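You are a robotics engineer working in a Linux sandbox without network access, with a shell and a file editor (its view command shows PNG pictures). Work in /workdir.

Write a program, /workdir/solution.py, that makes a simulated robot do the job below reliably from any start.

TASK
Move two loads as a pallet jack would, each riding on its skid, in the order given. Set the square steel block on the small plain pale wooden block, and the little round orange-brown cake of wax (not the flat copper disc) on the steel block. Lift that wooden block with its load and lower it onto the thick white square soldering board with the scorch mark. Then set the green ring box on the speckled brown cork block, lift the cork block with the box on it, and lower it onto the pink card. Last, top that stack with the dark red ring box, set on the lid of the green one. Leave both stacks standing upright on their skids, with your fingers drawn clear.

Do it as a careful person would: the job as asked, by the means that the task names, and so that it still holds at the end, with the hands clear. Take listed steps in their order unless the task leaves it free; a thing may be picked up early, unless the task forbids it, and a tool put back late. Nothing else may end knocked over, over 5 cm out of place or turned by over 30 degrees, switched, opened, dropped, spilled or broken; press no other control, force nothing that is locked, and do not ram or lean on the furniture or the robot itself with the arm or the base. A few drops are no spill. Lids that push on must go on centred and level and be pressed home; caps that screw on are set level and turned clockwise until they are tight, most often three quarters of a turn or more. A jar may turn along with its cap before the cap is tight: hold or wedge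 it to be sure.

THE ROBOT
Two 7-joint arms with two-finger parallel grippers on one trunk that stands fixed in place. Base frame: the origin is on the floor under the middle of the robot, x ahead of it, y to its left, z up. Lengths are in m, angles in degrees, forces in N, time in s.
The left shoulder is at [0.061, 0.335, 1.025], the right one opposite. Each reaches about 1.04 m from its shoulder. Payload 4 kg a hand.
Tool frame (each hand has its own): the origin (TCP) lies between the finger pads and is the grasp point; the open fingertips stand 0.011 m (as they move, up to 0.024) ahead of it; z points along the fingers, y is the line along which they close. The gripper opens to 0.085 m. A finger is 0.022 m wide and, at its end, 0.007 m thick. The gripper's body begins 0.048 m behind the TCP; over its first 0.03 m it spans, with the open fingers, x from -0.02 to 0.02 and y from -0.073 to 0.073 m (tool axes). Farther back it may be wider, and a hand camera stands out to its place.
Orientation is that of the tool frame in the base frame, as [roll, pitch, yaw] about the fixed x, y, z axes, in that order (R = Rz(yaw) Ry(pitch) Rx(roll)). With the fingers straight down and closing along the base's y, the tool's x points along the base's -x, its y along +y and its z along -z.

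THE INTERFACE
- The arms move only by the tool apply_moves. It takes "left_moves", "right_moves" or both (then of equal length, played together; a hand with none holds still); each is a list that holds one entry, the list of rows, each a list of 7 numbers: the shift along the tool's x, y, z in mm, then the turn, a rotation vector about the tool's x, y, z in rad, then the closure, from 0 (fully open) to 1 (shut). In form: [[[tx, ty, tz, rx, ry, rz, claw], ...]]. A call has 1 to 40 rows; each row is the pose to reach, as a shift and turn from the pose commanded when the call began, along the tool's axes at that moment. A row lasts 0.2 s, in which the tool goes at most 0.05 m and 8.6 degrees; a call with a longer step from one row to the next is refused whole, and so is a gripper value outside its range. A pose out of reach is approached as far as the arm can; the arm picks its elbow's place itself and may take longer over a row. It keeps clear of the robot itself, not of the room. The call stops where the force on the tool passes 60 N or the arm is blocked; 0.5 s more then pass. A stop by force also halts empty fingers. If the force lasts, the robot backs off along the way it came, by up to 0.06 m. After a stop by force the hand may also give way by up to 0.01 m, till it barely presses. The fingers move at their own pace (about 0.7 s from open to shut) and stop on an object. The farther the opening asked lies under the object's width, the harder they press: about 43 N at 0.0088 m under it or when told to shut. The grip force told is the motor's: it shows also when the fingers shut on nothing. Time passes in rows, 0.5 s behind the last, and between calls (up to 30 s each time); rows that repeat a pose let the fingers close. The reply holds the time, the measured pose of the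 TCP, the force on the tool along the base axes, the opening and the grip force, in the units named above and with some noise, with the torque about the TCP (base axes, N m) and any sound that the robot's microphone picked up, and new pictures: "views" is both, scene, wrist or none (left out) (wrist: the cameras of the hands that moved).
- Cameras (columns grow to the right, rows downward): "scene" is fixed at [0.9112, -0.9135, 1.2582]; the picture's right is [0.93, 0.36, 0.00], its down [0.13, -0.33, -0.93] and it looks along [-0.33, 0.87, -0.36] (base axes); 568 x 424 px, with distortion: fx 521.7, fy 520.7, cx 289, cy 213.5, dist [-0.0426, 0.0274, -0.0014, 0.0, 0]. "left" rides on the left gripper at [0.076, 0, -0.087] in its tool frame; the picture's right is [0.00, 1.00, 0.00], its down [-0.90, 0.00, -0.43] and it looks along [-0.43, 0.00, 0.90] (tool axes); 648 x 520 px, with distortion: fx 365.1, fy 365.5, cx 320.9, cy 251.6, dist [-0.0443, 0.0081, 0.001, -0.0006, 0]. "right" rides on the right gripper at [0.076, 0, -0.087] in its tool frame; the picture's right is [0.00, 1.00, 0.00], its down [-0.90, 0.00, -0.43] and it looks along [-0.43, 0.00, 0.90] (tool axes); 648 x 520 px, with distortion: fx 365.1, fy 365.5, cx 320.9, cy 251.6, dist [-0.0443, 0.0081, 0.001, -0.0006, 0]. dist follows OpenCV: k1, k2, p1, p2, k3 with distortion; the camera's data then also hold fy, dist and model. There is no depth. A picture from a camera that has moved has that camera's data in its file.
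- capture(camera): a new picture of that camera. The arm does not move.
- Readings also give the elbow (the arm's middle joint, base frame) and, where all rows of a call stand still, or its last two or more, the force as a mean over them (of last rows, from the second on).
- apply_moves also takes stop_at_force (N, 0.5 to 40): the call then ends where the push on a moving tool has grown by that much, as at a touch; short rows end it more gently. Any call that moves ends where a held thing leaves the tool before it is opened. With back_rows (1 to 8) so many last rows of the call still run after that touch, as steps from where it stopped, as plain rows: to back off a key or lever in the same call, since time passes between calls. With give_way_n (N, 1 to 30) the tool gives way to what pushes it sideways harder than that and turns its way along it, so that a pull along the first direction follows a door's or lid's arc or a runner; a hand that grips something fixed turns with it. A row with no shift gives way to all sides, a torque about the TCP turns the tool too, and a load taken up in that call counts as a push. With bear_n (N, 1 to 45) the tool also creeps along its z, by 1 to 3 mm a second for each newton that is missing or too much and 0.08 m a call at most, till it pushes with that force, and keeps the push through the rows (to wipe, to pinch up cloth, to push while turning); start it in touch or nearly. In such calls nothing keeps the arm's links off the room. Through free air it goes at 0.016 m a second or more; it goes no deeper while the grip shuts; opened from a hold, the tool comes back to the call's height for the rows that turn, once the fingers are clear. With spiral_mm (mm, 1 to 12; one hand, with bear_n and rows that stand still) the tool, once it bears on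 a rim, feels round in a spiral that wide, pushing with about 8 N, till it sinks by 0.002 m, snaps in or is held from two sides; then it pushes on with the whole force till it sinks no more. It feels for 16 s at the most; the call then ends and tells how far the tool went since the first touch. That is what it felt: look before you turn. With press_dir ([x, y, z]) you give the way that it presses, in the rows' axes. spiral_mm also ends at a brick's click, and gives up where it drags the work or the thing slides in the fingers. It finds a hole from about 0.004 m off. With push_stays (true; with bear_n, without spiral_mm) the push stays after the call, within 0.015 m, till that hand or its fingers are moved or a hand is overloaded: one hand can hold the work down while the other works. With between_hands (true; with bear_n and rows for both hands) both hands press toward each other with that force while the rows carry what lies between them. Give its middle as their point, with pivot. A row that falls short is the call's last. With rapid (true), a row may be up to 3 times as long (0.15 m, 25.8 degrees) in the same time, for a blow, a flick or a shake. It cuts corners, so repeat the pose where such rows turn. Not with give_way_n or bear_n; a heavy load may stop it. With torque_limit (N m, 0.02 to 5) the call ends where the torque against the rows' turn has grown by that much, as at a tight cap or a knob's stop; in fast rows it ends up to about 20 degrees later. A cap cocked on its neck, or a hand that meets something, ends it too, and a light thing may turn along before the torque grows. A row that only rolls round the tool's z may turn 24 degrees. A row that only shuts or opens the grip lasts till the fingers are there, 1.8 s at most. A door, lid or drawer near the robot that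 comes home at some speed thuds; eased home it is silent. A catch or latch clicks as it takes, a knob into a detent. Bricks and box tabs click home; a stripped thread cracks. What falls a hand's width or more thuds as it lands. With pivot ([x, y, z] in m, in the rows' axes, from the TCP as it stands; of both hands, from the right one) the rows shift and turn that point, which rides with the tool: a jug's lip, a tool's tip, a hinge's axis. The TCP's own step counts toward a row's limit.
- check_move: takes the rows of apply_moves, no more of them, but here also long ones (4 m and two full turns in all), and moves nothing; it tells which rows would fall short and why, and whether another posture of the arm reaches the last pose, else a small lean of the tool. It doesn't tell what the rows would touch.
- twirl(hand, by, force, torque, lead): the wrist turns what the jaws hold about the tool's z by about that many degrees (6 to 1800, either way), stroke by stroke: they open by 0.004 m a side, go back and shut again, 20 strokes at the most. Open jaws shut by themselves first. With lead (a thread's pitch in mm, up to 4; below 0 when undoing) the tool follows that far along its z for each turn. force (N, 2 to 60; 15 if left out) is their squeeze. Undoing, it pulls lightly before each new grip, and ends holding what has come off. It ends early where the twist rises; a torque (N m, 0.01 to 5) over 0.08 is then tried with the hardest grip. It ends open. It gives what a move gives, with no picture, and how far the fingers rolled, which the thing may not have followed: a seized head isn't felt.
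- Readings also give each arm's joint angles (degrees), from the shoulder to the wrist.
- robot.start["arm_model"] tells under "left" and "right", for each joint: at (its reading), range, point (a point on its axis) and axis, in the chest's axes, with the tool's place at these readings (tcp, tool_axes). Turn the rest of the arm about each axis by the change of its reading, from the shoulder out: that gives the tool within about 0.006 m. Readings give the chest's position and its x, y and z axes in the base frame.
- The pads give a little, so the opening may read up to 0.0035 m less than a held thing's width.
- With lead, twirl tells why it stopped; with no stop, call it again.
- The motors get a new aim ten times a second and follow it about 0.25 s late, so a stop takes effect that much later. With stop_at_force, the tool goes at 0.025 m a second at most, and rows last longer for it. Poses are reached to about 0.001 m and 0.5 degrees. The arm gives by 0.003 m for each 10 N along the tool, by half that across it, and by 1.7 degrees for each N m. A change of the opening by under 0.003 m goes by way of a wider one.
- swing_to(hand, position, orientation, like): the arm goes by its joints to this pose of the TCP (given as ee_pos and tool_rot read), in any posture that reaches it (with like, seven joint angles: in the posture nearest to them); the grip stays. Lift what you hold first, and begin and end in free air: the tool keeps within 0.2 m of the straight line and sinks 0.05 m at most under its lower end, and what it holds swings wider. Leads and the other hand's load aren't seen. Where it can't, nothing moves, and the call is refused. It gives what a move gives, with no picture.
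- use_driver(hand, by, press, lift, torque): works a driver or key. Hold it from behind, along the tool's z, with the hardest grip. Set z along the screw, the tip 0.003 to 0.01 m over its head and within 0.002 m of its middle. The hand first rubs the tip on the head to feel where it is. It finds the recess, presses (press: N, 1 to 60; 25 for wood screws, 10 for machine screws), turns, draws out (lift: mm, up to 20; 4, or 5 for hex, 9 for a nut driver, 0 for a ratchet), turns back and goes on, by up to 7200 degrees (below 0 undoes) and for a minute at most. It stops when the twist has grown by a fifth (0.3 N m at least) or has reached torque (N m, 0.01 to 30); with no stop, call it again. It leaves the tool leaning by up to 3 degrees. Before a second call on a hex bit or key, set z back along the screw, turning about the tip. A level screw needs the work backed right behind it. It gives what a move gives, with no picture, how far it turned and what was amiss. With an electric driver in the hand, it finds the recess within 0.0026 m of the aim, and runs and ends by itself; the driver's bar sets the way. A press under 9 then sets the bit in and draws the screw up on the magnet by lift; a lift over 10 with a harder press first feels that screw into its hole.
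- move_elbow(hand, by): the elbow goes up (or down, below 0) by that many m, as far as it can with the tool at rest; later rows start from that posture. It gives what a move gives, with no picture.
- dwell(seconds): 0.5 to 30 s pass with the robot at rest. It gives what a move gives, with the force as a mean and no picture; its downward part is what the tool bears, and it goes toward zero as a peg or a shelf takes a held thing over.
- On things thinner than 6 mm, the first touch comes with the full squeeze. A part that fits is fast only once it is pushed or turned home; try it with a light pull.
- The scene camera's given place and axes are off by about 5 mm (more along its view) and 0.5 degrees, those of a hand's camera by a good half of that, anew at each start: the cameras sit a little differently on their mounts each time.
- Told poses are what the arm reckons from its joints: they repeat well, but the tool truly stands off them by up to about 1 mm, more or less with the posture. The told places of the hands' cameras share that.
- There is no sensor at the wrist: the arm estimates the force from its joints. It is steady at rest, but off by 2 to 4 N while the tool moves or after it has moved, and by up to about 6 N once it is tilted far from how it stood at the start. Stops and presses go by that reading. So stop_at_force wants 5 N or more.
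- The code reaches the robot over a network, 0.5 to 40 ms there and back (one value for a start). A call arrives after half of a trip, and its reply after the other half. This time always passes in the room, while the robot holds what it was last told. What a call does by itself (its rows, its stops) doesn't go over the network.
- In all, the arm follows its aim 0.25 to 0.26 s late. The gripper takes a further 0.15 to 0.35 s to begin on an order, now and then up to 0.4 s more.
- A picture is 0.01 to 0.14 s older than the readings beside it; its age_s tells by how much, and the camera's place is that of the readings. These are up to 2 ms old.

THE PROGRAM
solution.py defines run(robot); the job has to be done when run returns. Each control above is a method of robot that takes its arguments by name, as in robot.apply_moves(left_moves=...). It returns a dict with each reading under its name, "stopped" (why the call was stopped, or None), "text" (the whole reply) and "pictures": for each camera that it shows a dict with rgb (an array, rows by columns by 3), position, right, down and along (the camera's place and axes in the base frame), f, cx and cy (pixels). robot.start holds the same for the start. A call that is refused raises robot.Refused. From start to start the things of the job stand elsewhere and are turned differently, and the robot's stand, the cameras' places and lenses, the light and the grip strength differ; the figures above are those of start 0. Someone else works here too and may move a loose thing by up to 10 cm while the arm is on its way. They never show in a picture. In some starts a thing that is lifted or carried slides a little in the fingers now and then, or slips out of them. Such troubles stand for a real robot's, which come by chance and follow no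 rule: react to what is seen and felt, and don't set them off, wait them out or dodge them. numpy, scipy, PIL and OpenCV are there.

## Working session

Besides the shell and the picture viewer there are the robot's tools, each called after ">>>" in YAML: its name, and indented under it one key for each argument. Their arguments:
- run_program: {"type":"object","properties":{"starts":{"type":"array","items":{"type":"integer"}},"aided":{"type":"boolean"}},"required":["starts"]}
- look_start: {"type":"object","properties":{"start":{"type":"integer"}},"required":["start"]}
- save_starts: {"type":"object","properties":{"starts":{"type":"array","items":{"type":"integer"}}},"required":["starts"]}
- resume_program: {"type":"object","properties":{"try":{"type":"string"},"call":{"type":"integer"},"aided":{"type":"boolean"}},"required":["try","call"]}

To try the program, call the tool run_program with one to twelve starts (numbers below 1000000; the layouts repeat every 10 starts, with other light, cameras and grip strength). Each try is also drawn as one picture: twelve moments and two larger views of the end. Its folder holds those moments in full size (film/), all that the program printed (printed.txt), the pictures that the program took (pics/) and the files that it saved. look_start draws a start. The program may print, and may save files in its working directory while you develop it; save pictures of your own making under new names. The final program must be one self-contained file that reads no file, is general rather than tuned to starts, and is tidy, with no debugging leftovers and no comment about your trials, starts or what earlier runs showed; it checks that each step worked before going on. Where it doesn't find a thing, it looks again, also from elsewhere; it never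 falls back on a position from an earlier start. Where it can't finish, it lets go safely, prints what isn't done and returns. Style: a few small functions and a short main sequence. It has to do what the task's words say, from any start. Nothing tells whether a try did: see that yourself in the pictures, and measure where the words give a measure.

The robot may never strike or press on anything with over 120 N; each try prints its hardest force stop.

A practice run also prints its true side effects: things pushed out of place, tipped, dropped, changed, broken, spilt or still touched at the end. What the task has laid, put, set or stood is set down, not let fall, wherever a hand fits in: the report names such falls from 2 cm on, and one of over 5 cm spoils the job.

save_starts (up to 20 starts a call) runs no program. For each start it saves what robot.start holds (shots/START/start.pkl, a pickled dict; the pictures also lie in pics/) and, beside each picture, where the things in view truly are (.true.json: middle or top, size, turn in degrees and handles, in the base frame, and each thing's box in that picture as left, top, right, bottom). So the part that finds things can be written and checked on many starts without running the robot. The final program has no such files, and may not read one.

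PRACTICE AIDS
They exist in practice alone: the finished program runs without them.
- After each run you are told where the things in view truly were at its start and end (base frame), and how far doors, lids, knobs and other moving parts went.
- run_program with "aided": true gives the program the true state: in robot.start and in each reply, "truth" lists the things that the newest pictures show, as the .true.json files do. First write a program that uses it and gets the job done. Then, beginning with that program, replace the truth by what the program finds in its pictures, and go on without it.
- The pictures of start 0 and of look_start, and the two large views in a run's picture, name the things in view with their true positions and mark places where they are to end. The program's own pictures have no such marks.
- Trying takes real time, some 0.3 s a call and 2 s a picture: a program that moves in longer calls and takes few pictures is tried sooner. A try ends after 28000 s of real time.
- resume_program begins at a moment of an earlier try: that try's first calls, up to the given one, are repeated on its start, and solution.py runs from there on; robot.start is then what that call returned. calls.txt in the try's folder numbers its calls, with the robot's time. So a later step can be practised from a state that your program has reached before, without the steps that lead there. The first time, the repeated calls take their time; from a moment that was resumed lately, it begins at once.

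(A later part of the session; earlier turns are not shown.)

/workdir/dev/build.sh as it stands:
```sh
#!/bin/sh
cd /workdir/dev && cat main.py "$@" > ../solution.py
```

>>> run_program:
  starts: [400,401,402,403,404,405,407,409]
  aided: true

```text
start 400: the program crashed; ended at 285 s after 142 calls; force stops 0; side effects: gift box was dragged, not carried; picture: runs/026_start400/film.png
truly, at the start (base frame, m): steel bench block middle [0.587, 0.345, 0.862], turned 95.0 degrees; wooden block middle [0.591, 0.185, 0.861], turned -126.0 degrees; beeswax cake middle [0.822, 0.195, 0.86], turned -64.0 degrees; steel bench block top [0.587, 0.345, 0.872], turned 87.0 degrees; soldering board top [0.801, -0.065, 0.868], turned -90.0 degrees; ring box middle [0.6, -0.149, 0.865], turned 140.0 degrees; sanding block middle [0.599, 0.03, 0.868], turned 23.0 degrees; index card middle [0.78, -0.305, 0.854], turned -3.0 degrees; ring box middle [0.615, -0.457, 0.865], turned 159.0 degrees; green ring box lid middle [0.6, -0.149, 0.885], turned to -0.0 degrees (shut 0.0, open 95.0); copper blank middle [0.62, -0.41, 0.854], turned -90.0 degrees; red ring box lid middle [0.615, -0.457, 0.885], turned to -0.0 degrees (shut 0.0, open 95.0); small cup middle [0.786, 0.132, 0.866], turned -90.0 degrees
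truly, at the end (base frame, m): steel bench block middle [0.631, 0.414, 0.862], turned 53.0 degrees; wooden block middle [0.597, 0.198, 0.861], turned -176.0 degrees; beeswax cake middle [0.641, 0.313, 0.86], turned -61.0 degrees; steel bench block top [0.631, 0.414, 0.872], turned 45.0 degrees; soldering board top [0.801, -0.065, 0.868], turned -90.0 degrees; ring box middle [0.568, -0.078, 0.865], turned 139.0 degrees; sanding block middle [0.604, 0.024, 0.868], turned 38.0 degrees; index card middle [0.78, -0.305, 0.854], turned -3.0 degrees; ring box middle [0.614, -0.158, 0.865], turned 105.0 degrees; green ring box lid middle [0.568, -0.078, 0.885], turned to -0.0 degrees (shut 0.0, open 95.0); copper blank middle [0.62, -0.41, 0.854], turned -90.0 degrees; copper tongs middle [0.591, -0.645, 0.858], turned -90.0 degrees; tongs leg middle [0.61, -0.639, 0.858], turned to -0.0 degrees (shut 0.0, open 10.0); red ring box lid middle [0.614, -0.158, 0.885], turned to -0.0 degrees (shut 0.0, open 95.0); quench bowl middle [0.81, -0.44, 0.878], turned -90.0 degrees; bottle cap middle [0.75, -0.705, 0.979], turned -90.0 degrees
truly, parts that move: green ring box lid turns from 0 (shut) to 95 (open) degrees: -0 at the start, -0 to -0 on the way, -0 at the end; red ring box lid turns from 0 (shut) to 95 (open) degrees: -0 at the start, -0 to -0 on the way, -0 at the end; tongs leg turns from 0 (shut) to 10 (open) degrees: -0 at the start, -0 to -0 on the way, -0 at the end; findings box catch turns from 0 (shut) to 80 (open) degrees: -0 at the start, -0 to -0 on the way, -0 at the end; findings box lid turns from 0 (shut) to 100 (open) degrees: -0 at the start, -0 to -0 on the way, -0 at the end
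shuffled at 273 s blocking {'steel': [0.63, 0.41, -36.31], 'wood': [0.6, 0.2, 3.89], 'wax': [0.64, 0.31, 2.88], 'green': [0.57, -0.08, 49.93], 'red': [0.61, -0.16, 15.38], 'cork': [0.6, 0.02, 38.02]}
Traceback (most recent call last):
  File "solution.py", line 950, in run
    _run2(robot)
    ~~~~~^^^^^^^
  File "solution.py", line 916, in run
    note_truth(robot.start); _run(robot)
                             ~~~~^^^^^^^
  File "solution.py", line 822, in run
    withdraw(arms)
    ~~~~~~~~^^^^^^
  File "solution.py", line 812, in withdraw
    arm.withdraw()
    ~~~~~~~~~~~~^^
  File "solution.py", line 591, in withdraw
    self.move(rest)
    ~~~~~~~~~^^^^^^
  File "solution.py", line 863, in <lambda>
    old = getattr(cls, name); setattr(cls, name, lambda self, *a, **k: f(old, self, *a, **k))
                                                                       ~^^^^^^^^^^^^^^^^^^^^
  File "solution.py", line 867, in _
    r = old(self, *poses, **k); CLOCK[0] = self.reply['clock']; s = self.side
  File "solution.py", line 536, in move
    reply = self.robot.apply_moves(**self.rows(path), **options)
Refused: row 1 steps farther than a row can; nothing moved

start 401: the program crashed; ended at 243 s after 126 calls; force stops 0; side effects: none; picture: runs/026_start401/film.png
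truly, at the start (base frame, m): steel bench block middle [0.542, 0.421, 0.862], turned 130.0 degrees; wooden block middle [0.671, 0.286, 0.861], turned -16.0 degrees; beeswax cake middle [0.825, 0.117, 0.86], turned -161.0 degrees; steel bench block top [0.542, 0.421, 0.872], turned 122.0 degrees; soldering board top [0.751, -0.065, 0.868], turned -90.0 degrees; ring box middle [0.653, -0.371, 0.865], turned 14.0 degrees; sanding block middle [0.53, 0.128, 0.868], turned 82.0 degrees; index card middle [0.553, -0.13, 0.854], turned -26.0 degrees; ring box middle [0.641, -0.508, 0.865], turned 85.0 degrees; green ring box lid middle [0.653, -0.371, 0.885], turned to -0.0 degrees (shut 0.0, open 95.0); copper blank middle [0.57, -0.41, 0.854], turned -90.0 degrees; small cup middle [0.736, 0.132, 0.866], turned -90.0 degrees; polishing point middle [0.759, 0.1, 0.86], turned -82.0 degrees; red ring box lid middle [0.641, -0.508, 0.885], turned to -0.0 degrees (shut 0.0, open 95.0); soldering board middle [0.751, -0.065, 0.862], turned -94.0 degrees
truly, at the end (base frame, m): steel bench block middle [0.519, 0.258, 0.862], turned 95.0 degrees; wooden block middle [0.634, 0.157, 0.861], turned 22.0 degrees; beeswax cake middle [0.615, 0.317, 0.86], turned -162.0 degrees; steel bench block top [0.519, 0.258, 0.872], turned 87.0 degrees; soldering board top [0.751, -0.065, 0.868], turned -90.0 degrees; ring box middle [0.576, -0.262, 0.865], turned -18.0 degrees; sanding block middle [0.546, 0.001, 0.868], turned 158.0 degrees; index card middle [0.553, -0.13, 0.854], turned -26.0 degrees; ring box middle [0.502, -0.358, 0.865], turned 117.0 degrees; green ring box lid middle [0.576, -0.262, 0.885], turned to -0.0 degrees (shut 0.0, open 95.0); red ring box lid middle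 [0.502, -0.358, 0.885], turned to 0.1 degrees (shut 0.0, open 95.0); copper blank middle [0.57, -0.41, 0.854], turned -90.0 degrees; copper tongs middle [0.541, -0.645, 0.858], turned -90.0 degrees; tongs leg middle [0.56, -0.639, 0.858], turned to -0.0 degrees (shut 0.0, open 10.0); quench bowl middle [0.76, -0.44, 0.878], turned -90.0 degrees; bottle cap middle [0.7, -0.705, 0.979], turned -90.0 degrees
truly, parts that move: green ring box lid turns from 0 (shut) to 95 (open) degrees: -0 at the start, -0 to -0 on the way, -0 at the end; red ring box lid turns from 0 (shut) to 95 (open) degrees: -0 at the start, -0 to 0.1 on the way, 0.1 at the end; tongs leg turns from 0 (shut) to 10 (open) degrees: -0 at the start, -0 to -0 on the way, -0 at the end; findings box catch turns from 0 (shut) to 80 (open) degrees: -0 at the start, -0 to -0 on the way, -0 at the end; igniter button slides from 0 (shut) to 5 (open) mm: -0 at the start, -0 to -0 on the way, -0 at the end; findings box lid turns from 0 (shut) to 100 (open) degrees: -0 at the start, -0 to -0 on the way, -0 at the end
shuffled at 238 s  {'steel': [0.52, 0.26, 4.91], 'wood': [0.63, 0.16, -158.7], 'wax': [0.62, 0.32, -0.81], 'green': [0.57, -0.26, -18.14], 'red': [0.5, -0.36, 116.95], 'cork': [0.54, 0.0, 156.92]}
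Traceback (most recent call last):
  File "solution.py", line 950, in run
    _run2(robot)
    ~~~~~^^^^^^^
  File "solution.py", line 916, in run
    note_truth(robot.start); _run(robot)
                             ~~~~^^^^^^^
  File "solution.py", line 822, in run
    withdraw(arms)
    ~~~~~~~~^^^^^^
  File "solution.py", line 812, in withdraw
    arm.withdraw()
    ~~~~~~~~~~~~^^
  File "solution.py", line 591, in withdraw
    self.move(rest)
    ~~~~~~~~~^^^^^^
  File "solution.py", line 863, in <lambda>
    old = getattr(cls, name); setattr(cls, name, lambda self, *a, **k: f(old, self, *a, **k))
                                                                       ~^^^^^^^^^^^^^^^^^^^^
  File "solution.py", line 867, in _
    r = old(self, *poses, **k); CLOCK[0] = self.reply['clock']; s = self.side
  File "solution.py", line 536, in move
    reply = self.robot.apply_moves(**self.rows(path), **options)
Refused: row 1 steps farther than a row can; nothing moved

start 402: the program crashed; ended at 265 s after 134 calls; force stops 0; side effects: spare box was dragged, not carried; picture: runs/026_start402/film.png
truly, at the start (base frame, m): steel bench block middle [0.505, 0.395, 0.862], turned -87.0 degrees; wooden block middle [0.604, 0.352, 0.861], turned -103.0 degrees; beeswax cake middle [0.498, 0.246, 0.86], turned 128.0 degrees; steel bench block top [0.505, 0.395, 0.872], turned -95.0 degrees; soldering board top [0.751, -0.015, 0.868], turned -90.0 degrees; ring box middle [0.577, -0.274, 0.865], turned 155.0 degrees; sanding block middle [0.54, 0.036, 0.868], turned -12.0 degrees; index card middle [0.639, -0.435, 0.854], turned 90.0 degrees; ring box middle [0.548, -0.444, 0.865], turned -126.0 degrees; green ring box lid middle [0.577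, -0.274, 0.885], turned to -0.0 degrees (shut 0.0, open 95.0); copper blank middle [0.57, -0.36, 0.854], turned -90.0 degrees; red ring box lid middle [0.548, -0.444, 0.885], turned to -0.0 degrees (shut 0.0, open 95.0); small cup middle [0.736, 0.182, 0.866], turned -90.0 degrees; polishing point middle [0.759, 0.15, 0.86], turned -82.0 degrees; soldering board middle [0.751, -0.015, 0.862], turned -94.0 degrees; slate tile middle [0.742, -0.028, 0.855], turned -96.0 degrees
truly, at the end (base frame, m): steel bench block middle [0.503, 0.431, 0.862], turned -81.0 degrees; wooden block middle [0.645, 0.376, 0.861], turned -137.0 degrees; beeswax cake middle [0.68, 0.242, 0.86], turned 129.0 degrees; steel bench block top [0.503, 0.431, 0.872], turned -89.0 degrees; soldering board top [0.751, -0.015, 0.868], turned -90.0 degrees; ring box middle [0.617, -0.333, 0.865], turned -151.0 degrees; sanding block middle [0.528, 0.138, 0.868], turned 65.0 degrees; index card middle [0.639, -0.435, 0.854], turned 90.0 degrees; ring box middle [0.518, -0.389, 0.865], turned -125.0 degrees; green ring box lid middle [0.617, -0.333, 0.885], turned to -0.0 degrees (shut 0.0, open 95.0); red ring box lid middle [0.518, -0.389, 0.885], turned to -0.0 degrees (shut 0.0, open 95.0); copper blank middle [0.57, -0.36, 0.854], turned -90.0 degrees; copper tongs middle [0.541, -0.595, 0.858], turned -90.0 degrees; tongs leg middle [0.56, -0.589, 0.858], turned to -0.0 degrees (shut 0.0, open 10.0); bottle cap middle [0.7, -0.655, 0.979], turned -90.0 degrees; quench bowl middle [0.76, -0.39, 0.878], turned -90.0 degrees
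truly, parts that move: green ring box lid turns from 0 (shut) to 95 (open) degrees: -0 at the start, -0 to -0 on the way, -0 at the end; red ring box lid turns from 0 (shut) to 95 (open) degrees: -0 at the start, -0 to -0 on the way, -0 at the end; tongs leg turns from 0 (shut) to 10 (open) degrees: -0 at the start, -0 to -0 on the way, -0 at the end; findings box catch turns from 0 (shut) to 80 (open) degrees: -0 at the start, -0 to -0 on the way, -0 at the end; igniter button slides from 0 (shut) to 5 (open) mm: -0 at the start, -0 to -0 on the way, -0 at the end; findings box lid turns from 0 (shut) to 100 (open) degrees: -0 at the start, -0 to -0 on the way, -0 at the end
shuffled at 260 s  {'steel': [0.5, 0.43, 9.6], 'wood': [0.64, 0.37, 43.5], 'wax': [0.68, 0.24, 0.95], 'green': [0.62, -0.33, 118.84], 'red': [0.52, -0.39, 55.57], 'cork': [0.53, 0.14, -114.94]}
Traceback (most recent call last):
  File "solution.py", line 950, in run
    _run2(robot)
    ~~~~~^^^^^^^
  File "solution.py", line 916, in run
    note_truth(robot.start); _run(robot)
                             ~~~~^^^^^^^
  File "solution.py", line 822, in run
    withdraw(arms)
    ~~~~~~~~^^^^^^
  File "solution.py", line 812, in withdraw
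    arm.withdraw()
    ~~~~~~~~~~~~^^
  File "solution.py", line 591, in withdraw
    self.move(rest)
    ~~~~~~~~~^^^^^^
  File "solution.py", line 863, in <lambda>
    old = getattr(cls, name); setattr(cls, name, lambda self, *a, **k: f(old, self, *a, **k))
                                                                       ~^^^^^^^^^^^^^^^^^^^^
  File "solution.py", line 867, in _
    r = old(self, *poses, **k); CLOCK[0] = self.reply['clock']; s = self.side
  File "solution.py", line 536, in move
    reply = self.robot.apply_moves(**self.rows(path), **options)
Refused: row 1 steps farther than a row can; nothing moved

start 403: the program crashed; ended at 250 s after 130 calls; force stops 0; side effects: none; picture: runs/026_start403/film.png
truly, at the start (base frame, m): steel bench block middle [0.574, 0.343, 0.862], turned -47.0 degrees; wooden block middle [0.679, 0.151, 0.861], turned -83.0 degrees; beeswax cake middle [0.707, 0.368, 0.86], turned 177.0 degrees; steel bench block top [0.574, 0.343, 0.872], turned -55.0 degrees; soldering board top [0.801, -0.065, 0.868], turned -90.0 degrees; ring box middle [0.622, -0.185, 0.865], turned -111.0 degrees; sanding block middle [0.577, 0.021, 0.868], turned 77.0 degrees; index card middle [0.71, -0.29, 0.854], turned 0.0 degrees; ring box middle [0.615, -0.339, 0.865], turned -12.0 degrees; green ring box lid middle [0.622, -0.185, 0.885], turned to -0.0 degrees (shut 0.0, open 95.0); red ring box lid middle [0.615, -0.339, 0.885], turned to -0.0 degrees (shut 0.0, open 95.0); copper blank middle [0.62, -0.41, 0.854], turned -90.0 degrees; slate tile middle [0.792, -0.078, 0.855], turned -96.0 degrees; soldering board middle [0.801, -0.065, 0.862], turned -94.0 degrees; quench bowl middle [0.81, -0.44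, 0.878], turned -90.0 degrees; small cup middle [0.786, 0.132, 0.866], turned -90.0 degrees
truly, at the end (base frame, m): steel bench block middle [0.651, 0.473, 0.862], turned -78.0 degrees; wooden block middle [0.618, 0.17, 0.861], turned -2.0 degrees; beeswax cake middle [0.777, 0.329, 0.86], turned 172.0 degrees; steel bench block top [0.651, 0.473, 0.872], turned -86.0 degrees; soldering board top [0.801, -0.065, 0.868], turned -90.0 degrees; ring box middle [0.713, -0.378, 0.865], turned -131.0 degrees; sanding block middle [0.604, 0.066, 0.868], turned 95.0 degrees; index card middle [0.71, -0.29, 0.854], turned 0.0 degrees; ring box middle [0.62, -0.516, 0.865], turned -53.0 degrees; green ring box lid middle [0.713, -0.378, 0.885], turned to -0.0 degrees (shut 0.0, open 95.0); red ring box lid middle [0.62, -0.516, 0.885], turned to -0.0 degrees (shut 0.0, open 95.0); copper blank middle [0.62, -0.41, 0.854], turned -90.0 degrees; copper tongs middle [0.591, -0.645, 0.858], turned -90.0 degrees; tongs leg middle [0.61, -0.639, 0.858], turned to -0.0 degrees (shut 0.0, open 10.0); quench bowl middle [0.81, -0.44, 0.878], turned -90.0 degrees; bottle cap middle [0.75, -0.705, 0.979], turned -90.0 degrees
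truly, parts that move: green ring box lid turns from 0 (shut) to 95 (open) degrees: -0 at the start, -0 to -0 on the way, -0 at the end; red ring box lid turns from 0 (shut) to 95 (open) degrees: -0 at the start, -0 to -0 on the way, -0 at the end; tongs leg turns from 0 (shut) to 10 (open) degrees: -0 at the start, -0 to -0 on the way, -0 at the end; findings box catch turns from 0 (shut) to 80 (open) degrees: -0 at the start, -0 to -0 on the way, -0 at the end; findings box lid turns from 0 (shut) to 100 (open) degrees: -0 at the start, -0 to -0 on the way, -0 at the end
shuffled at 245 s blocking {'steel': [0.65, 0.47, 11.91], 'wood': [0.62, 0.17, 179.13], 'wax': [0.78, 0.33, -2.8], 'green': [0.71, -0.38, 49.78], 'red': [0.62, -0.52, 37.18], 'cork': [0.6, 0.07, 95.16]}
Traceback (most recent call last):
  File "solution.py", line 950, in run
    _run2(robot)
    ~~~~~^^^^^^^
  File "solution.py", line 916, in run
    note_truth(robot.start); _run(robot)
                             ~~~~^^^^^^^
  File "solution.py", line 822, in run
    withdraw(arms)
    ~~~~~~~~^^^^^^
  File "solution.py", line 812, in withdraw
    arm.withdraw()
    ~~~~~~~~~~~~^^
  File "solution.py", line 591, in withdraw
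    self.move(rest)
    ~~~~~~~~~^^^^^^
  File "solution.py", line 863, in <lambda>
    old = getattr(cls, name); setattr(cls, name, lambda self, *a, **k: f(old, self, *a, **k))
                                                                       ~^^^^^^^^^^^^^^^^^^^^
  File "solution.py", line 867, in _
    r = old(self, *poses, **k); CLOCK[0] = self.reply['clock']; s = self.side
  File "solution.py", line 536, in move
    reply = self.robot.apply_moves(**self.rows(path), **options)
Refused: row 1 steps farther than a row can; nothing moved

start 404: the program crashed; ended at 249 s after 128 calls; force stops 0; side effects: none; picture: runs/026_start404/film.png
truly, at the start (base frame, m): steel bench block middle [0.722, 0.441, 0.862], turned 94.0 degrees; wooden block middle [0.717, 0.24, 0.861], turned -117.0 degrees; beeswax cake middle [0.634, 0.248, 0.86], turned 2.0 degrees; steel bench block top [0.722, 0.441, 0.872], turned 86.0 degrees; soldering board top [0.801, -0.115, 0.868], turned -90.0 degrees; ring box middle [0.556, -0.189, 0.865], turned -68.0 degrees; sanding block middle [0.588, -0.092, 0.868], turned -172.0 degrees; index card middle [0.692, -0.338, 0.854], turned -172.0 degrees; ring box middle [0.684, -0.447, 0.865], turned 114.0 degrees; green ring box lid middle [0.556, -0.189, 0.885], turned to -0.0 degrees (shut 0.0, open 95.0); copper blank middle [0.62, -0.46, 0.854], turned -90.0 degrees; red ring box lid middle [0.684, -0.447, 0.885], turned to -0.0 degrees (shut 0.0, open 95.0)
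truly, at the end (base frame, m): steel bench block middle [0.764, 0.134, 0.862], turned 72.0 degrees; wooden block middle [0.619, 0.14, 0.861], turned 165.0 degrees; beeswax cake middle [0.57, 0.265, 0.86], turned 9.0 degrees; steel bench block top [0.764, 0.134, 0.872], turned 64.0 degrees; soldering board top [0.801, -0.115, 0.868], turned -90.0 degrees; ring box middle [0.635, -0.175, 0.865], turned -49.0 degrees; sanding block middle [0.594, 0.046, 0.868], turned -104.0 degrees; index card middle [0.692, -0.338, 0.854], turned -172.0 degrees; ring box middle [0.571, -0.333, 0.865], turned 64.0 degrees; green ring box lid middle [0.635, -0.175, 0.885], turned to -0.0 degrees (shut 0.0, open 95.0); red ring box lid middle [0.571, -0.333, 0.885], turned to -0.0 degrees (shut 0.0, open 95.0); copper blank middle [0.62, -0.46, 0.854], turned -90.0 degrees; copper tongs middle [0.591, -0.695, 0.858], turned -90.0 degrees; tongs leg middle [0.61, -0.689, 0.858], turned to -0.0 degrees (shut 0.0, open 10.0); quench bowl middle [0.81, -0.49, 0.878], turned -90.0 degrees
truly, parts that move: green ring box lid turns from 0 (shut) to 95 (open) degrees: -0 at the start, -0 to -0 on the way, -0 at the end; red ring box lid turns from 0 (shut) to 95 (open) degrees: -0 at the start, -0 to -0 on the way, -0 at the end; tongs leg turns from 0 (shut) to 10 (open) degrees: -0 at the start, -0 to -0 on the way, -0 at the end; findings box catch turns from 0 (shut) to 80 (open) degrees: -0 at the start, -0 to -0 on the way, -0 at the end; findings box lid turns from 0 (shut) to 100 (open) degrees: -0 at the start, -0 to -0 on the way, -0 at the end
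shuffled at 244 s blocking {'steel': [0.77, 0.13, -17.98], 'wood': [0.62, 0.14, -14.6], 'wax': [0.57, 0.27, 7.0], 'green': [0.64, -0.17, 40.39], 'red': [0.57, -0.33, -25.66], 'cork': [0.59, 0.05, 75.93]}
Traceback (most recent call last):
  File "solution.py", line 950, in run
    _run2(robot)
    ~~~~~^^^^^^^
  File "solution.py", line 916, in run
    note_truth(robot.start); _run(robot)
                             ~~~~^^^^^^^
  File "solution.py", line 822, in run
    withdraw(arms)
    ~~~~~~~~^^^^^^
  File "solution.py", line 812, in withdraw
    arm.withdraw()
    ~~~~~~~~~~~~^^
  File "solution.py", line 591, in withdraw
    self.move(rest)
    ~~~~~~~~~^^^^^^
  File "solution.py", line 863, in <lambda>
    old = getattr(cls, name); setattr(cls, name, lambda self, *a, **k: f(old, self, *a, **k))
                                                                       ~^^^^^^^^^^^^^^^^^^^^
  File "solution.py", line 867, in _
    r = old(self, *poses, **k); CLOCK[0] = self.reply['clock']; s = self.side
  File "solution.py", line 536, in move
    reply = self.robot.apply_moves(**self.rows(path), **options)
Refused: row 1 steps farther than a row can; nothing moved

start 405: the program crashed; ended at 252 s after 129 calls; force stops 0; side effects: none; picture: runs/026_start405/film.png
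truly, at the start (base frame, m): steel bench block middle [0.799, 0.216, 0.862], turned 154.0 degrees; wooden block middle [0.631, 0.184, 0.861], turned 43.0 degrees; beeswax cake middle [0.71, 0.338, 0.86], turned 163.0 degrees; steel bench block top [0.799, 0.216, 0.872], turned 146.0 degrees; soldering board top [0.801, -0.065, 0.868], turned -90.0 degrees; ring box middle [0.613, -0.218, 0.865], turned -75.0 degrees; sanding block middle [0.591, -0.113, 0.868], turned 93.0 degrees; index card middle [0.767, -0.328, 0.854], turned -3.0 degrees; ring box middle [0.557, -0.499, 0.865], turned -76.0 degrees; green ring box lid middle [0.613, -0.218, 0.885], turned to -0.0 degrees (shut 0.0, open 95.0); red ring box lid middle [0.557, -0.499, 0.885], turned to -0.0 degrees (shut 0.0, open 95.0); copper blank middle [0.62, -0.41, 0.854], turned -90.0 degrees; copper tongs middle [0.591, -0.645, 0.858], turned -90.0 degrees; tongs leg middle [0.61, -0.639, 0.858], turned to -0.0 degrees (shut 0.0, open 10.0)
truly, at the end (base frame, m): steel bench block middle [0.747, 0.249, 0.862], turned 142.0 degrees; wooden block middle [0.611, 0.122, 0.861], turned 13.0 degrees; beeswax cake middle [0.65, 0.246, 0.86], turned 155.0 degrees; steel bench block top [0.747, 0.249, 0.872], turned 134.0 degrees; soldering board top [0.801, -0.065, 0.868], turned -90.0 degrees; ring box middle [0.614, -0.334, 0.865], turned -72.0 degrees; sanding block middle [0.643, 0.029, 0.868], turned 100.0 degrees; index card middle [0.767, -0.328, 0.854], turned -3.0 degrees; ring box middle [0.573, -0.212, 0.865], turned -78.0 degrees; green ring box lid middle [0.614, -0.334, 0.885], turned to -0.0 degrees (shut 0.0, open 95.0); copper blank middle [0.62, -0.41, 0.854], turned -90.0 degrees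; red ring box lid middle [0.573, -0.212, 0.885], turned to -0.0 degrees (shut 0.0, open 95.0); copper tongs middle [0.591, -0.645, 0.858], turned -90.0 degrees; tongs leg middle [0.61, -0.639, 0.858], turned to -0.0 degrees (shut 0.0, open 10.0); quench bowl middle [0.81, -0.44, 0.878], turned -90.0 degrees; bottle cap middle [0.75, -0.705, 0.979], turned -90.0 degrees
truly, parts that move: green ring box lid turns from 0 (shut) to 95 (open) degrees: -0 at the start, -0 to -0 on the way, -0 at the end; red ring box lid turns from 0 (shut) to 95 (open) degrees: -0 at the start, -0 to -0 on the way, -0 at the end; tongs leg turns from 0 (shut) to 10 (open) degrees: -0 at the start, -0 to -0 on the way, -0 at the end; findings box catch turns from 0 (shut) to 80 (open) degrees: -0 at the start, -0 to -0 on the way, -0 at the end; findings box lid turns from 0 (shut) to 100 (open) degrees: -0 at the start, -0 to -0 on the way, -0 at the end
shuffled at 246 s blocking {'steel': [0.75, 0.25, 52.0], 'wood': [0.61, 0.12, 12.54], 'wax': [0.65, 0.25, -8.39], 'green': [0.61, -0.33, 18.46], 'red': [0.57, -0.21, 13.01], 'cork': [0.64, 0.03, 100.19]}
Traceback (most recent call last):
  File "solution.py", line 950, in run
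    _run2(robot)
    ~~~~~^^^^^^^
  File "solution.py", line 916, in run
    note_truth(robot.start); _run(robot)
                             ~~~~^^^^^^^
  File "solution.py", line 822, in run
    withdraw(arms)
    ~~~~~~~~^^^^^^
  File "solution.py", line 812, in withdraw
    arm.withdraw()
    ~~~~~~~~~~~~^^
  File "solution.py", line 591, in withdraw
    self.move(rest)
    ~~~~~~~~~^^^^^^
  File "solution.py", line 863, in <lambda>
    old = getattr(cls, name); setattr(cls, name, lambda self, *a, **k: f(old, self, *a, **k))
                                                                       ~^^^^^^^^^^^^^^^^^^^^
  File "solution.py", line 867, in _
    r = old(self, *poses, **k); CLOCK[0] = self.reply['clock']; s = self.side
  File "solution.py", line 536, in move
    reply = self.robot.apply_moves(**self.rows(path), **options)
Refused: row 1 steps farther than a row can; nothing moved

start 407: the program crashed; ended at 245 s after 129 calls; force stops 0; side effects: none; picture: runs/026_start407/film.png
truly, at the start (base frame, m): steel bench block middle [0.523, 0.316, 0.862], turned -170.0 degrees; wooden block middle [0.665, 0.284, 0.861], turned 37.0 degrees; beeswax cake middle [0.655, 0.117, 0.86], turned -17.0 degrees; steel bench block top [0.523, 0.316, 0.872], turned -178.0 degrees; soldering board top [0.751, -0.065, 0.868], turned -90.0 degrees; ring box middle [0.583, -0.007, 0.865], turned -88.0 degrees; sanding block middle [0.544, 0.098, 0.868], turned -152.0 degrees; index card middle [0.651, -0.293, 0.856], turned -160.0 degrees; ring box middle [0.523, -0.095, 0.865], turned 165.0 degrees; green ring box lid middle [0.583, -0.007, 0.885], turned to -0.0 degrees (shut 0.0, open 95.0); red ring box lid middle [0.523, -0.095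, 0.885], turned to -0.0 degrees (shut 0.0, open 95.0); slate tile middle [0.742, -0.078, 0.855], turned -96.0 degrees; soldering board middle [0.751, -0.065, 0.862], turned -94.0 degrees; copper blank middle [0.57, -0.41, 0.854], turned -90.0 degrees; small cup middle [0.736, 0.132, 0.866], turned -90.0 degrees
truly, at the end (base frame, m): steel bench block middle [0.556, 0.347, 0.862], turned -155.0 degrees; wooden block middle [0.676, 0.244, 0.861], turned 35.0 degrees; beeswax cake middle [0.767, 0.268, 0.86], turned -19.0 degrees; steel bench block top [0.556, 0.347, 0.872], turned -163.0 degrees; soldering board top [0.751, -0.065, 0.868], turned -90.0 degrees; ring box middle [0.516, -0.36, 0.865], turned -67.0 degrees; sanding block middle [0.526, 0.125, 0.868], turned 118.0 degrees; index card middle [0.651, -0.293, 0.856], turned -160.0 degrees; ring box middle [0.646, -0.517, 0.865], turned 178.0 degrees; green ring box lid middle [0.516, -0.36, 0.886], turned to 1.8 degrees (shut 0.0, open 95.0); copper blank middle [0.57, -0.41, 0.854], turned -90.0 degrees; red ring box lid middle [0.646, -0.517, 0.885], turned to 0.0 degrees (shut 0.0, open 95.0); copper tongs middle [0.541, -0.645, 0.858], turned -90.0 degrees; tongs leg middle [0.56, -0.639, 0.858], turned to -0.0 degrees (shut 0.0, open 10.0); quench bowl middle [0.76, -0.44, 0.878], turned -90.0 degrees; cleaning solution bottle middle [0.7, -0.705, 0.918], turned -90.0 degrees
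truly, parts that move: green ring box lid turns from 0 (shut) to 95 (open) degrees: -0 at the start, -0 to 3.6 on the way, 1.8 at the end; red ring box lid turns from 0 (shut) to 95 (open) degrees: -0 at the start, -0 to -0 on the way, 0 at the end; tongs leg turns from 0 (shut) to 10 (open) degrees: -0 at the start, -0 to -0 on the way, -0 at the end; findings box catch turns from 0 (shut) to 80 (open) degrees: -0 at the start, -0 to -0 on the way, -0 at the end; igniter button slides from 0 (shut) to 5 (open) mm: -0 at the start, -0 to -0 on the way, -0 at the end; findings box lid turns from 0 (shut) to 100 (open) degrees: -0 at the start, -0 to -0 on the way, -0 at the end
shuffled at 240 s  {'steel': [0.56, 0.35, 24.6], 'wood': [0.68, 0.24, 34.74], 'wax': [0.77, 0.27, 3.64], 'green': [0.52, -0.36, 22.73], 'red': [0.65, -0.52, 87.9], 'cork': [0.53, 0.13, -62.54]}
Traceback (most recent call last):
  File "solution.py", line 950, in run
    _run2(robot)
    ~~~~~^^^^^^^
  File "solution.py", line 916, in run
    note_truth(robot.start); _run(robot)
                             ~~~~^^^^^^^
  File "solution.py", line 822, in run
    withdraw(arms)
    ~~~~~~~~^^^^^^
  File "solution.py", line 812, in withdraw
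    arm.withdraw()
    ~~~~~~~~~~~~^^
  File "solution.py", line 591, in withdraw
    self.move(rest)
    ~~~~~~~~~^^^^^^
  File "solution.py", line 863, in <lambda>
    old = getattr(cls, name); setattr(cls, name, lambda self, *a, **k: f(old, self, *a, **k))
                                                                       ~^^^^^^^^^^^^^^^^^^^^
  File "solution.py", line 867, in _
    r = old(self, *poses, **k); CLOCK[0] = self.reply['clock']; s = self.side
  File "solution.py", line 536, in move
    reply = self.robot.apply_moves(**self.rows(path), **options)
Refused: row 1 steps farther than a row can; nothing moved

start 409: the program crashed; ended at 285 s after 149 calls; force stops 0; side effects: none; picture: runs/026_start409/film.png
truly, at the start (base frame, m): steel bench block middle [0.794, 0.258, 0.862], turned 165.0 degrees; wooden block middle [0.627, 0.065, 0.861], turned 54.0 degrees; beeswax cake middle [0.87, 0.139, 0.86], turned -133.0 degrees; steel bench block top [0.794, 0.258, 0.872], turned 157.0 degrees; soldering board top [0.851, -0.115, 0.868], turned -90.0 degrees; ring box middle [0.603, -0.192, 0.865], turned 74.0 degrees; sanding block middle [0.628, -0.047, 0.868], turned 175.0 degrees; index card middle [0.829, -0.348, 0.856], turned -29.0 degrees; ring box middle [0.678, -0.376, 0.865], turned 9.0 degrees; green ring box lid middle [0.603, -0.192, 0.885], turned to -0.0 degrees (shut 0.0, open 95.0); red ring box lid middle [0.678, -0.376, 0.885], turned to -0.0 degrees (shut 0.0, open 95.0); copper blank middle [0.67, -0.46, 0.854], turned -90.0 degrees
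truly, at the end (base frame, m): steel bench block middle [0.792, 0.274, 0.862], turned 165.0 degrees; wooden block middle [0.628, 0.064, 0.861], turned 52.0 degrees; beeswax cake middle [0.886, 0.32, 0.86], turned -127.0 degrees; steel bench block top [0.792, 0.274, 0.872], turned 157.0 degrees; soldering board top [0.851, -0.115, 0.868], turned -90.0 degrees; ring box middle [0.735, -0.462, 0.865], turned 118.0 degrees; sanding block middle [0.622, -0.098, 0.868], turned -119.0 degrees; index card middle [0.829, -0.348, 0.856], turned -29.0 degrees; ring box middle [0.719, -0.369, 0.865], turned 10.0 degrees; green ring box lid middle [0.735, -0.462, 0.885], turned to -0.0 degrees (shut 0.0, open 95.0); copper blank middle [0.67, -0.46, 0.854], turned -90.0 degrees; red ring box lid middle [0.719, -0.369, 0.885], turned to -0.0 degrees (shut 0.0, open 95.0); copper tongs middle [0.641, -0.695, 0.858], turned -90.0 degrees; tongs leg middle [0.66, -0.689, 0.858], turned to -0.0 degrees (shut 0.0, open 10.0)
truly, parts that move: green ring box lid turns from 0 (shut) to 95 (open) degrees: -0 at the start, -0 to 0.1 on the way, -0 at the end; red ring box lid turns from 0 (shut) to 95 (open) degrees: -0 at the start, -0 to -0 on the way, -0 at the end; tongs leg turns from 0 (shut) to 10 (open) degrees: -0 at the start, -0 to -0 on the way, -0 at the end; findings box catch turns from 0 (shut) to 80 (open) degrees: -0 at the start, -0 to -0 on the way, -0 at the end; findings box lid turns from 0 (shut) to 100 (open) degrees: -0 at the start, -0 to -0 on the way, -0 at the end; igniter button slides from 0 (shut) to 5 (open) mm: -0 at the start, -0 to -0 on the way, -0 at the end
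shuffled at 280 s  {'steel': [0.79, 0.27, 74.5], 'wood': [0.63, 0.06, 52.16], 'wax': [0.89, 0.32, 6.52], 'green': [0.74, -0.46, 117.76], 'red': [0.72, -0.37, 9.65], 'cork': [0.62, -0.1, -118.98]}
Traceback (most recent call last):
  File "solution.py", line 950, in run
    _run2(robot)
    ~~~~~^^^^^^^
  File "solution.py", line 916, in run
    note_truth(robot.start); _run(robot)
                             ~~~~^^^^^^^
  File "solution.py", line 822, in run
    withdraw(arms)
    ~~~~~~~~^^^^^^
  File "solution.py", line 812, in withdraw
    arm.withdraw()
    ~~~~~~~~~~~~^^
  File "solution.py", line 591, in withdraw
    self.move(rest)
    ~~~~~~~~~^^^^^^
  File "solution.py", line 863, in <lambda>
    old = getattr(cls, name); setattr(cls, name, lambda self, *a, **k: f(old, self, *a, **k))
                                                                       ~^^^^^^^^^^^^^^^^^^^^
  File "solution.py", line 867, in _
    r = old(self, *poses, **k); CLOCK[0] = self.reply['clock']; s = self.side
  File "solution.py", line 536, in move
    reply = self.robot.apply_moves(**self.rows(path), **options)
Refused: row 1 steps farther than a row can; nothing moved
```

```bash
cd /workdir/runs; for s in 400 402; do echo == $s; grep -n "TROUBLE\|LOCATE\|found green\|found red" 026_start$s/debug.txt | cut -c1-150; done; grep -A12 "PLAN \['green'\]" 026_start400/debug.txt | tail -14 | cut -c1-170; for s in 400 401 402 403 404 405 407 409; do echo $s $(tail -2 026_start$s/calls.txt | tr '\n' '|'); done; cd ../dev; ./build.sh hooks.py
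```

```text
== 400
11:  42.4 LOCATE 0 13 s missing [] undone ['steel', 'wax', 'wood', 'green', 'cork', 'red']
13:  42.4    found red [ 0.613 -0.458  0.889 68.688  0.     0.   ] q 0.68 err [-2.1 -0.5  0. ] -0
14:  42.4    found green [ 0.598 -0.15   0.889 50.219  0.     0.   ] q 0.50 err [-1.7 -0.6  0. ] 0
74: 146.3 TROUBLE the green is not as it should be
87: 173.8 LOCATE 22 22 s missing [] undone ['steel', 'wax', 'wood', 'green', 'cork', 'red']
89: 173.8    found red [ 0.613 -0.457  0.889 68.688  0.     0.   ] q 0.70 err [-2.1 -0.4  0. ] -0
90: 173.8    found green [ 0.567 -0.079  0.889 49.716  0.     0.   ] q 0.56 err [-1.1 -1.1  0. ] 1
123: 244.3 TROUBLE the cork is not in the fingers
135: 273.3 LOCATE 37 6 s missing [] undone ['steel', 'wax', 'wood', 'green', 'cork', 'red']
137: 273.3    found red [ 0.612 -0.158  0.889 15.384  0.     0.   ] q 0.50 err [-1.6 -0.4  0. ] 0
138: 273.3    found green [ 0.567 -0.079  0.889 49.934  0.     0.   ] q 0.54 err [-1.2 -1.2  0. ] 1
== 402
11:  42.1 LOCATE 0 12 s missing [] undone ['steel', 'wax', 'wood', 'green', 'cork', 'red']
13:  42.1    found red [ 0.548 -0.444  0.889 54.562  0.     0.   ] q 0.65 err [ 0.1 -0.1  0. ] 1
14:  42.1    found green [ 0.578 -0.274  0.889 65.219  0.     0.   ] q 0.63 err [0.5 0.1 0. ] 0
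94: 178.6 TROUBLE the red is not as it should be
107: 205.1 LOCATE 26 20 s missing [] undone ['steel', 'wax', 'wood', 'green', 'cork', 'red']
109: 205.1    found red [ 0.519 -0.389  0.889 55.57   0.     0.   ] q 0.62 err [ 0.8 -0.3  0. ] 1
110: 205.1    found green [  0.617  -0.333   0.889 118.84    0.      0.   ] q 0.64 err [0.1 0.5 0. ] -0
 140.9 PLAN ['green'] slate right 0.074 [ 0.598 -0.15   0.882 50.219  0.   ] [ 0.605 -0.339  0.882 76.922  0.   ]
 144.7    move r [ 0.599 -0.15   1.012 50.1   -0.3  ] off [ 0.3  0.1 -0.2] F [1.2, 1.6, 0.8] w 0.0853 0.1   
 144.7   grade 20 green 0.76 upd err [-1.  -1.8  0. ] 0
 146.3    move r [ 0.599 -0.151  0.928 50.1    0.1  ] off [ 0.2 -0.2 -0.4] F [0.5, 0.9, 1.6] w 0.074 0.1   
 146.3   grade 21 green -0.00  err [ 31.  -72.8   0. ] 1
 146.3 TROUBLE the green is not as it should be
 148.6    move r [ 0.599 -0.151  1.023 50.1    0.2  ] off [-0.5  0.3  0.3] F [0.6, -0.2, 0.4] w 0.0745 0.1   
 152.1    move r [ 0.49 -0.42  1.14 -0.   25.  ] off [-0.1  0.4 -0.2] F [1.1, 0.4, -0.6] w 0.0853 0.0   
 155.1    move l [ 0.491  0.14   1.14   0.2   25.   ] off [ 0.9  0.  -0.4] F [-0.7, 1.3, -0.1] w 0.0853 0.1   
 157.3    move l [ 0.66   0.14   1.139  0.2   25.   ] off [ 0.5 -0.4 -1. ] F [-0.5, 0.3, -0.6] w 0.0853 0.0   
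 160.3    move l [ 0.661  0.42   1.141 -0.4   25.1  ] off [0.7 0.1 0.6] F [-0.4, 1.4, -0.1] w 0.0853 0.0   
 162.5    move l [ 0.49   0.419  1.14   0.5   24.7  ] off [ 0.5 -0.9  0.3] F [0.5, 0.3, -1.8] w 0.0853 0.0   
 166.4    move r [ 0.49 -0.14  1.14 -0.   25.  ] off [ 0.  -0.2 -0.2] F [1.4, 0.4, 0.1] w 0.0853 0.0   
400 140 273.3 s capture|141 285.3 s apply_moves|
401 124 237.9 s apply_moves|125 243.1 s apply_moves|
402 132 259.7 s apply_moves|133 264.8 s apply_moves|
403 128 244.8 s apply_moves|129 249.9 s apply_moves|
404 126 243.8 s apply_moves|127 249.0 s apply_moves|
405 127 246.4 s apply_moves|128 251.6 s apply_moves|
407 127 239.9 s apply_moves|128 245.0 s apply_moves|
409 147 279.6 s apply_moves|148 284.8 s apply_moves|
```

>>> resume_program:
  try: "026_start403"
  call: 128
  aided: true

```text
start 403: the program ran to its end; ended at 933 s after 370 calls; force stops 0; side effects: none; picture: runs/027_start403/film.png
truly, at the start (base frame, m): steel bench block middle [0.574, 0.343, 0.862], turned -47.0 degrees; wooden block middle [0.679, 0.151, 0.861], turned -83.0 degrees; beeswax cake middle [0.707, 0.368, 0.86], turned 177.0 degrees; steel bench block top [0.574, 0.343, 0.872], turned -55.0 degrees; soldering board top [0.801, -0.065, 0.868], turned -90.0 degrees; ring box middle [0.622, -0.185, 0.865], turned -111.0 degrees; sanding block middle [0.577, 0.021, 0.868], turned 77.0 degrees; index card middle [0.71, -0.29, 0.854], turned 0.0 degrees; ring box middle [0.615, -0.339, 0.865], turned -12.0 degrees; green ring box lid middle [0.622, -0.185, 0.885], turned to -0.0 degrees (shut 0.0, open 95.0); red ring box lid middle [0.615, -0.339, 0.885], turned to -0.0 degrees (shut 0.0, open 95.0); copper blank middle [0.62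, -0.41, 0.854], turned -90.0 degrees; slate tile middle [0.792, -0.078, 0.855], turned -96.0 degrees; soldering board middle [0.801, -0.065, 0.862], turned -94.0 degrees; quench bowl middle [0.81, -0.44, 0.878], turned -90.0 degrees; small cup middle [0.786, 0.132, 0.866], turned -90.0 degrees
truly, at the end (base frame, m): steel bench block middle [0.803, -0.061, 0.893], turned 176.0 degrees; wooden block middle [0.801, -0.064, 0.876], turned -4.0 degrees; beeswax cake middle [0.803, -0.06, 0.91], turned 153.0 degrees; steel bench block top [0.803, -0.061, 0.903], turned 168.0 degrees; soldering board top [0.801, -0.065, 0.868], turned -90.0 degrees; ring box middle [0.714, -0.288, 0.897], turned -90.0 degrees; sanding block middle [0.713, -0.289, 0.87], turned -180.0 degrees; index card middle [0.71, -0.29, 0.854], turned 0.0 degrees; ring box middle [0.713, -0.287, 0.933], turned 0.0 degrees; green ring box lid middle [0.714, -0.288, 0.917], turned to -0.0 degrees (shut 0.0, open 95.0); copper blank middle [0.62, -0.41, 0.854], turned -90.0 degrees; red ring box lid middle [0.713, -0.287, 0.953], turned to -0.0 degrees (shut 0.0, open 95.0); copper tongs middle [0.591, -0.645, 0.858], turned -90.0 degrees; tongs leg middle [0.61, -0.639, 0.858], turned to -0.0 degrees (shut 0.0, open 10.0); bottle cap middle [0.75, -0.705, 0.979], turned -90.0 degrees; quench bowl middle [0.81, -0.44, 0.878], turned -90.0 degrees
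truly, parts that move: green ring box lid turns from 0 (shut) to 95 (open) degrees: -0 at the start, -0 to 0.4 on the way, -0 at the end; red ring box lid turns from 0 (shut) to 95 (open) degrees: -0 at the start, -0 to -0 on the way, -0 at the end; tongs leg turns from 0 (shut) to 10 (open) degrees: -0 at the start, -0 to -0 on the way, -0 at the end; findings box catch turns from 0 (shut) to 80 (open) degrees: -0 at the start, -0 to -0 on the way, -0 at the end; findings box lid turns from 0 (shut) to 100 (open) degrees: -0 at the start, -0 to -0 on the way, -0 at the end; igniter button slides from 0 (shut) to 5 (open) mm: -0 at the start, -0 to -0 on the way, -0 at the end; gas slider slides from 0 (shut) to 8 (open) mm: 0 at the start, 0 to 0 on the way, 0 at the end
Looking again: the cork has been set aside first.
Looking again: the cork has been set aside first.
Looking again: the right hand did not arrive: stopped in row 14 (right hand): the held thing left the tool; the commanded pose is now the measured one.
Looking again: the fingers met something beside the green.
Looking again: the green has been set aside first.
Looking again: the cork has been set aside first.
Both stacks stand in place.
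```

>>> resume_program:
  try: "026_start404"
  call: 126
  aided: true

```text
start 404: the program ran to its end; ended at 568 s after 187 calls; force stops 0; side effects: none; picture: runs/028_start404/film.png
truly, at the start (base frame, m): steel bench block middle [0.722, 0.441, 0.862], turned 94.0 degrees; wooden block middle [0.717, 0.24, 0.861], turned -117.0 degrees; beeswax cake middle [0.634, 0.248, 0.86], turned 2.0 degrees; steel bench block top [0.722, 0.441, 0.872], turned 86.0 degrees; soldering board top [0.801, -0.115, 0.868], turned -90.0 degrees; ring box middle [0.556, -0.189, 0.865], turned -68.0 degrees; sanding block middle [0.588, -0.092, 0.868], turned -172.0 degrees; index card middle [0.692, -0.338, 0.854], turned -172.0 degrees; ring box middle [0.684, -0.447, 0.865], turned 114.0 degrees; green ring box lid middle [0.556, -0.189, 0.885], turned to -0.0 degrees (shut 0.0, open 95.0); copper blank middle [0.62, -0.46, 0.854], turned -90.0 degrees; red ring box lid middle [0.684, -0.447, 0.885], turned to -0.0 degrees (shut 0.0, open 95.0)
truly, at the end (base frame, m): steel bench block middle [0.8, -0.113, 0.893], turned -4.0 degrees; wooden block middle [0.798, -0.114, 0.876], turned 176.0 degrees; beeswax cake middle [0.798, -0.115, 0.91], turned 20.0 degrees; steel bench block top [0.8, -0.113, 0.903], turned -12.0 degrees; soldering board top [0.801, -0.115, 0.868], turned -90.0 degrees; ring box middle [0.693, -0.34, 0.897], turned -82.0 degrees; sanding block middle [0.692, -0.337, 0.87], turned -172.0 degrees; index card middle [0.692, -0.338, 0.854], turned -172.0 degrees; ring box middle [0.693, -0.339, 0.933], turned 98.0 degrees; green ring box lid middle [0.693, -0.34, 0.917], turned to -0.0 degrees (shut 0.0,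 open 95.0); red ring box lid middle [0.693, -0.339, 0.953], turned to -0.0 degrees (shut 0.0, open 95.0); copper blank middle [0.62, -0.46, 0.854], turned -90.0 degrees; copper tongs middle [0.591, -0.695, 0.858], turned -90.0 degrees; tongs leg middle [0.61, -0.689, 0.858], turned to -0.0 degrees (shut 0.0, open 10.0); quench bowl middle [0.81, -0.49, 0.878], turned -90.0 degrees
truly, parts that move: green ring box lid turns from 0 (shut) to 95 (open) degrees: -0 at the start, -0 to -0 on the way, -0 at the end; red ring box lid turns from 0 (shut) to 95 (open) degrees: -0 at the start, -0 to 0.1 on the way, -0 at the end; tongs leg turns from 0 (shut) to 10 (open) degrees: -0 at the start, -0 to -0 on the way, -0 at the end; findings box catch turns from 0 (shut) to 80 (open) degrees: -0 at the start, -0 to -0 on the way, -0 at the end; findings box lid turns from 0 (shut) to 100 (open) degrees: -0 at the start, -0 to -0 on the way, -0 at the end; igniter button slides from 0 (shut) to 5 (open) mm: -0 at the start, -0 to -0 on the way, -0 at the end
Looking again: the cork has been set aside first.
Both stacks stand in place.
```

>>> resume_program:
  try: "026_start405"
  call: 127
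  aided: true

```text
start 405: the program ran to its end; ended at 723 s after 278 calls; force stops 0; side effects: none; picture: runs/029_start405/film.png
truly, at the start (base frame, m): steel bench block middle [0.799, 0.216, 0.862], turned 154.0 degrees; wooden block middle [0.631, 0.184, 0.861], turned 43.0 degrees; beeswax cake middle [0.71, 0.338, 0.86], turned 163.0 degrees; steel bench block top [0.799, 0.216, 0.872], turned 146.0 degrees; soldering board top [0.801, -0.065, 0.868], turned -90.0 degrees; ring box middle [0.613, -0.218, 0.865], turned -75.0 degrees; sanding block middle [0.591, -0.113, 0.868], turned 93.0 degrees; index card middle [0.767, -0.328, 0.854], turned -3.0 degrees; ring box middle [0.557, -0.499, 0.865], turned -76.0 degrees; green ring box lid middle [0.613, -0.218, 0.885], turned to -0.0 degrees (shut 0.0, open 95.0); red ring box lid middle [0.557, -0.499, 0.885], turned to -0.0 degrees (shut 0.0, open 95.0); copper blank middle [0.62, -0.41, 0.854], turned -90.0 degrees; copper tongs middle [0.591, -0.645, 0.858], turned -90.0 degrees; tongs leg middle [0.61, -0.639, 0.858], turned to -0.0 degrees (shut 0.0, open 10.0)
truly, at the end (base frame, m): steel bench block middle [0.8, -0.063, 0.893], turned 86.0 degrees; wooden block middle [0.8, -0.064, 0.876], turned -4.0 degrees; beeswax cake middle [0.8, -0.064, 0.91], turned 137.0 degrees; steel bench block top [0.8, -0.063, 0.903], turned 78.0 degrees; soldering board top [0.801, -0.065, 0.868], turned -90.0 degrees; ring box middle [0.766, -0.325, 0.897], turned -3.0 degrees; sanding block middle [0.767, -0.326, 0.87], turned 177.0 degrees; index card middle [0.767, -0.328, 0.854], turned -3.0 degrees; ring box middle [0.765, -0.325, 0.933], turned -93.0 degrees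; green ring box lid middle [0.766, -0.325, 0.917], turned to -0.0 degrees (shut 0.0, open 95.0); copper blank middle [0.62, -0.41, 0.854], turned -90.0 degrees; red ring box lid middle [0.765, -0.325, 0.953], turned to -0.0 degrees (shut 0.0, open 95.0); copper tongs middle [0.591, -0.645, 0.858], turned -90.0 degrees; tongs leg middle [0.61, -0.639, 0.858], turned to -0.0 degrees (shut 0.0, open 10.0); quench bowl middle [0.81, -0.44, 0.878], turned -90.0 degrees
truly, parts that move: green ring box lid turns from 0 (shut) to 95 (open) degrees: -0 at the start, -0 to -0 on the way, -0 at the end; red ring box lid turns from 0 (shut) to 95 (open) degrees: -0 at the start, -0 to -0 on the way, -0 at the end; tongs leg turns from 0 (shut) to 10 (open) degrees: -0 at the start, -0 to -0 on the way, -0 at the end; findings box catch turns from 0 (shut) to 80 (open) degrees: -0 at the start, -0 to -0 on the way, -0 at the end; findings box lid turns from 0 (shut) to 100 (open) degrees: -0 at the start, -0 to -0 on the way, -0 at the end
Looking again: the steel is not in the fingers.
Looking again: the cork has been set aside first.
Looking again: the cork has been set aside first.
Looking again: the right hand did not arrive: stopped in row 9 (right hand): the held thing left the tool; the commanded pose is now the measured one.
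Both stacks stand in place.
```

>>> resume_program:
  try: "026_start409"
  call: 147
  aided: true

```text
start 409: the program ran to its end; ended at 547 s after 151 calls; force stops 0; side effects: none; picture: runs/030_start409/film.png
truly, at the start (base frame, m): steel bench block middle [0.794, 0.258, 0.862], turned 165.0 degrees; wooden block middle [0.627, 0.065, 0.861], turned 54.0 degrees; beeswax cake middle [0.87, 0.139, 0.86], turned -133.0 degrees; steel bench block top [0.794, 0.258, 0.872], turned 157.0 degrees; soldering board top [0.851, -0.115, 0.868], turned -90.0 degrees; ring box middle [0.603, -0.192, 0.865], turned 74.0 degrees; sanding block middle [0.628, -0.047, 0.868], turned 175.0 degrees; index card middle [0.829, -0.348, 0.856], turned -29.0 degrees; ring box middle [0.678, -0.376, 0.865], turned 9.0 degrees; green ring box lid middle [0.603, -0.192, 0.885], turned to -0.0 degrees (shut 0.0, open 95.0); red ring box lid middle [0.678, -0.376, 0.885], turned to -0.0 degrees (shut 0.0, open 95.0); copper blank middle [0.67, -0.46, 0.854], turned -90.0 degrees
truly, at the end (base frame, m): steel bench block middle [0.852, -0.116, 0.893], turned 85.0 degrees; wooden block middle [0.852, -0.115, 0.876], turned -4.0 degrees; beeswax cake middle [0.853, -0.116, 0.91], turned 149.0 degrees; steel bench block top [0.852, -0.116, 0.903], turned 77.0 degrees; soldering board top [0.851, -0.115, 0.868], turned -90.0 degrees; ring box middle [0.831, -0.351, 0.897], turned 62.0 degrees; sanding block middle [0.828, -0.352, 0.87], turned 154.0 degrees; index card middle [0.828, -0.351, 0.854], turned -26.0 degrees; ring box middle [0.831, -0.35, 0.933], turned -29.0 degrees; green ring box lid middle [0.831, -0.351, 0.917], turned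 to -0.0 degrees (shut 0.0, open 95.0); copper blank middle [0.67, -0.46, 0.854], turned -90.0 degrees; red ring box lid middle [0.831, -0.35, 0.953], turned to -0.0 degrees (shut 0.0, open 95.0); copper tongs middle [0.641, -0.695, 0.858], turned -90.0 degrees; tongs leg middle [0.66, -0.689, 0.858], turned to -0.0 degrees (shut 0.0, open 10.0); quench bowl middle [0.86, -0.49, 0.878], turned -90.0 degrees
truly, parts that move: green ring box lid turns from 0 (shut) to 95 (open) degrees: -0 at the start, -0 to 0.1 on the way, -0 at the end; red ring box lid turns from 0 (shut) to 95 (open) degrees: -0 at the start, -0 to 0.2 on the way, -0 at the end; tongs leg turns from 0 (shut) to 10 (open) degrees: -0 at the start, -0 to -0 on the way, -0 at the end; findings box catch turns from 0 (shut) to 80 (open) degrees: -0 at the start, -0 to -0 on the way, -0 at the end; findings box lid turns from 0 (shut) to 100 (open) degrees: -0 at the start, -0 to -0 on the way, -0 at the end; igniter button slides from 0 (shut) to 5 (open) mm: -0 at the start, -0 to -0 on the way, -0 at the end
Both stacks stand in place.
```

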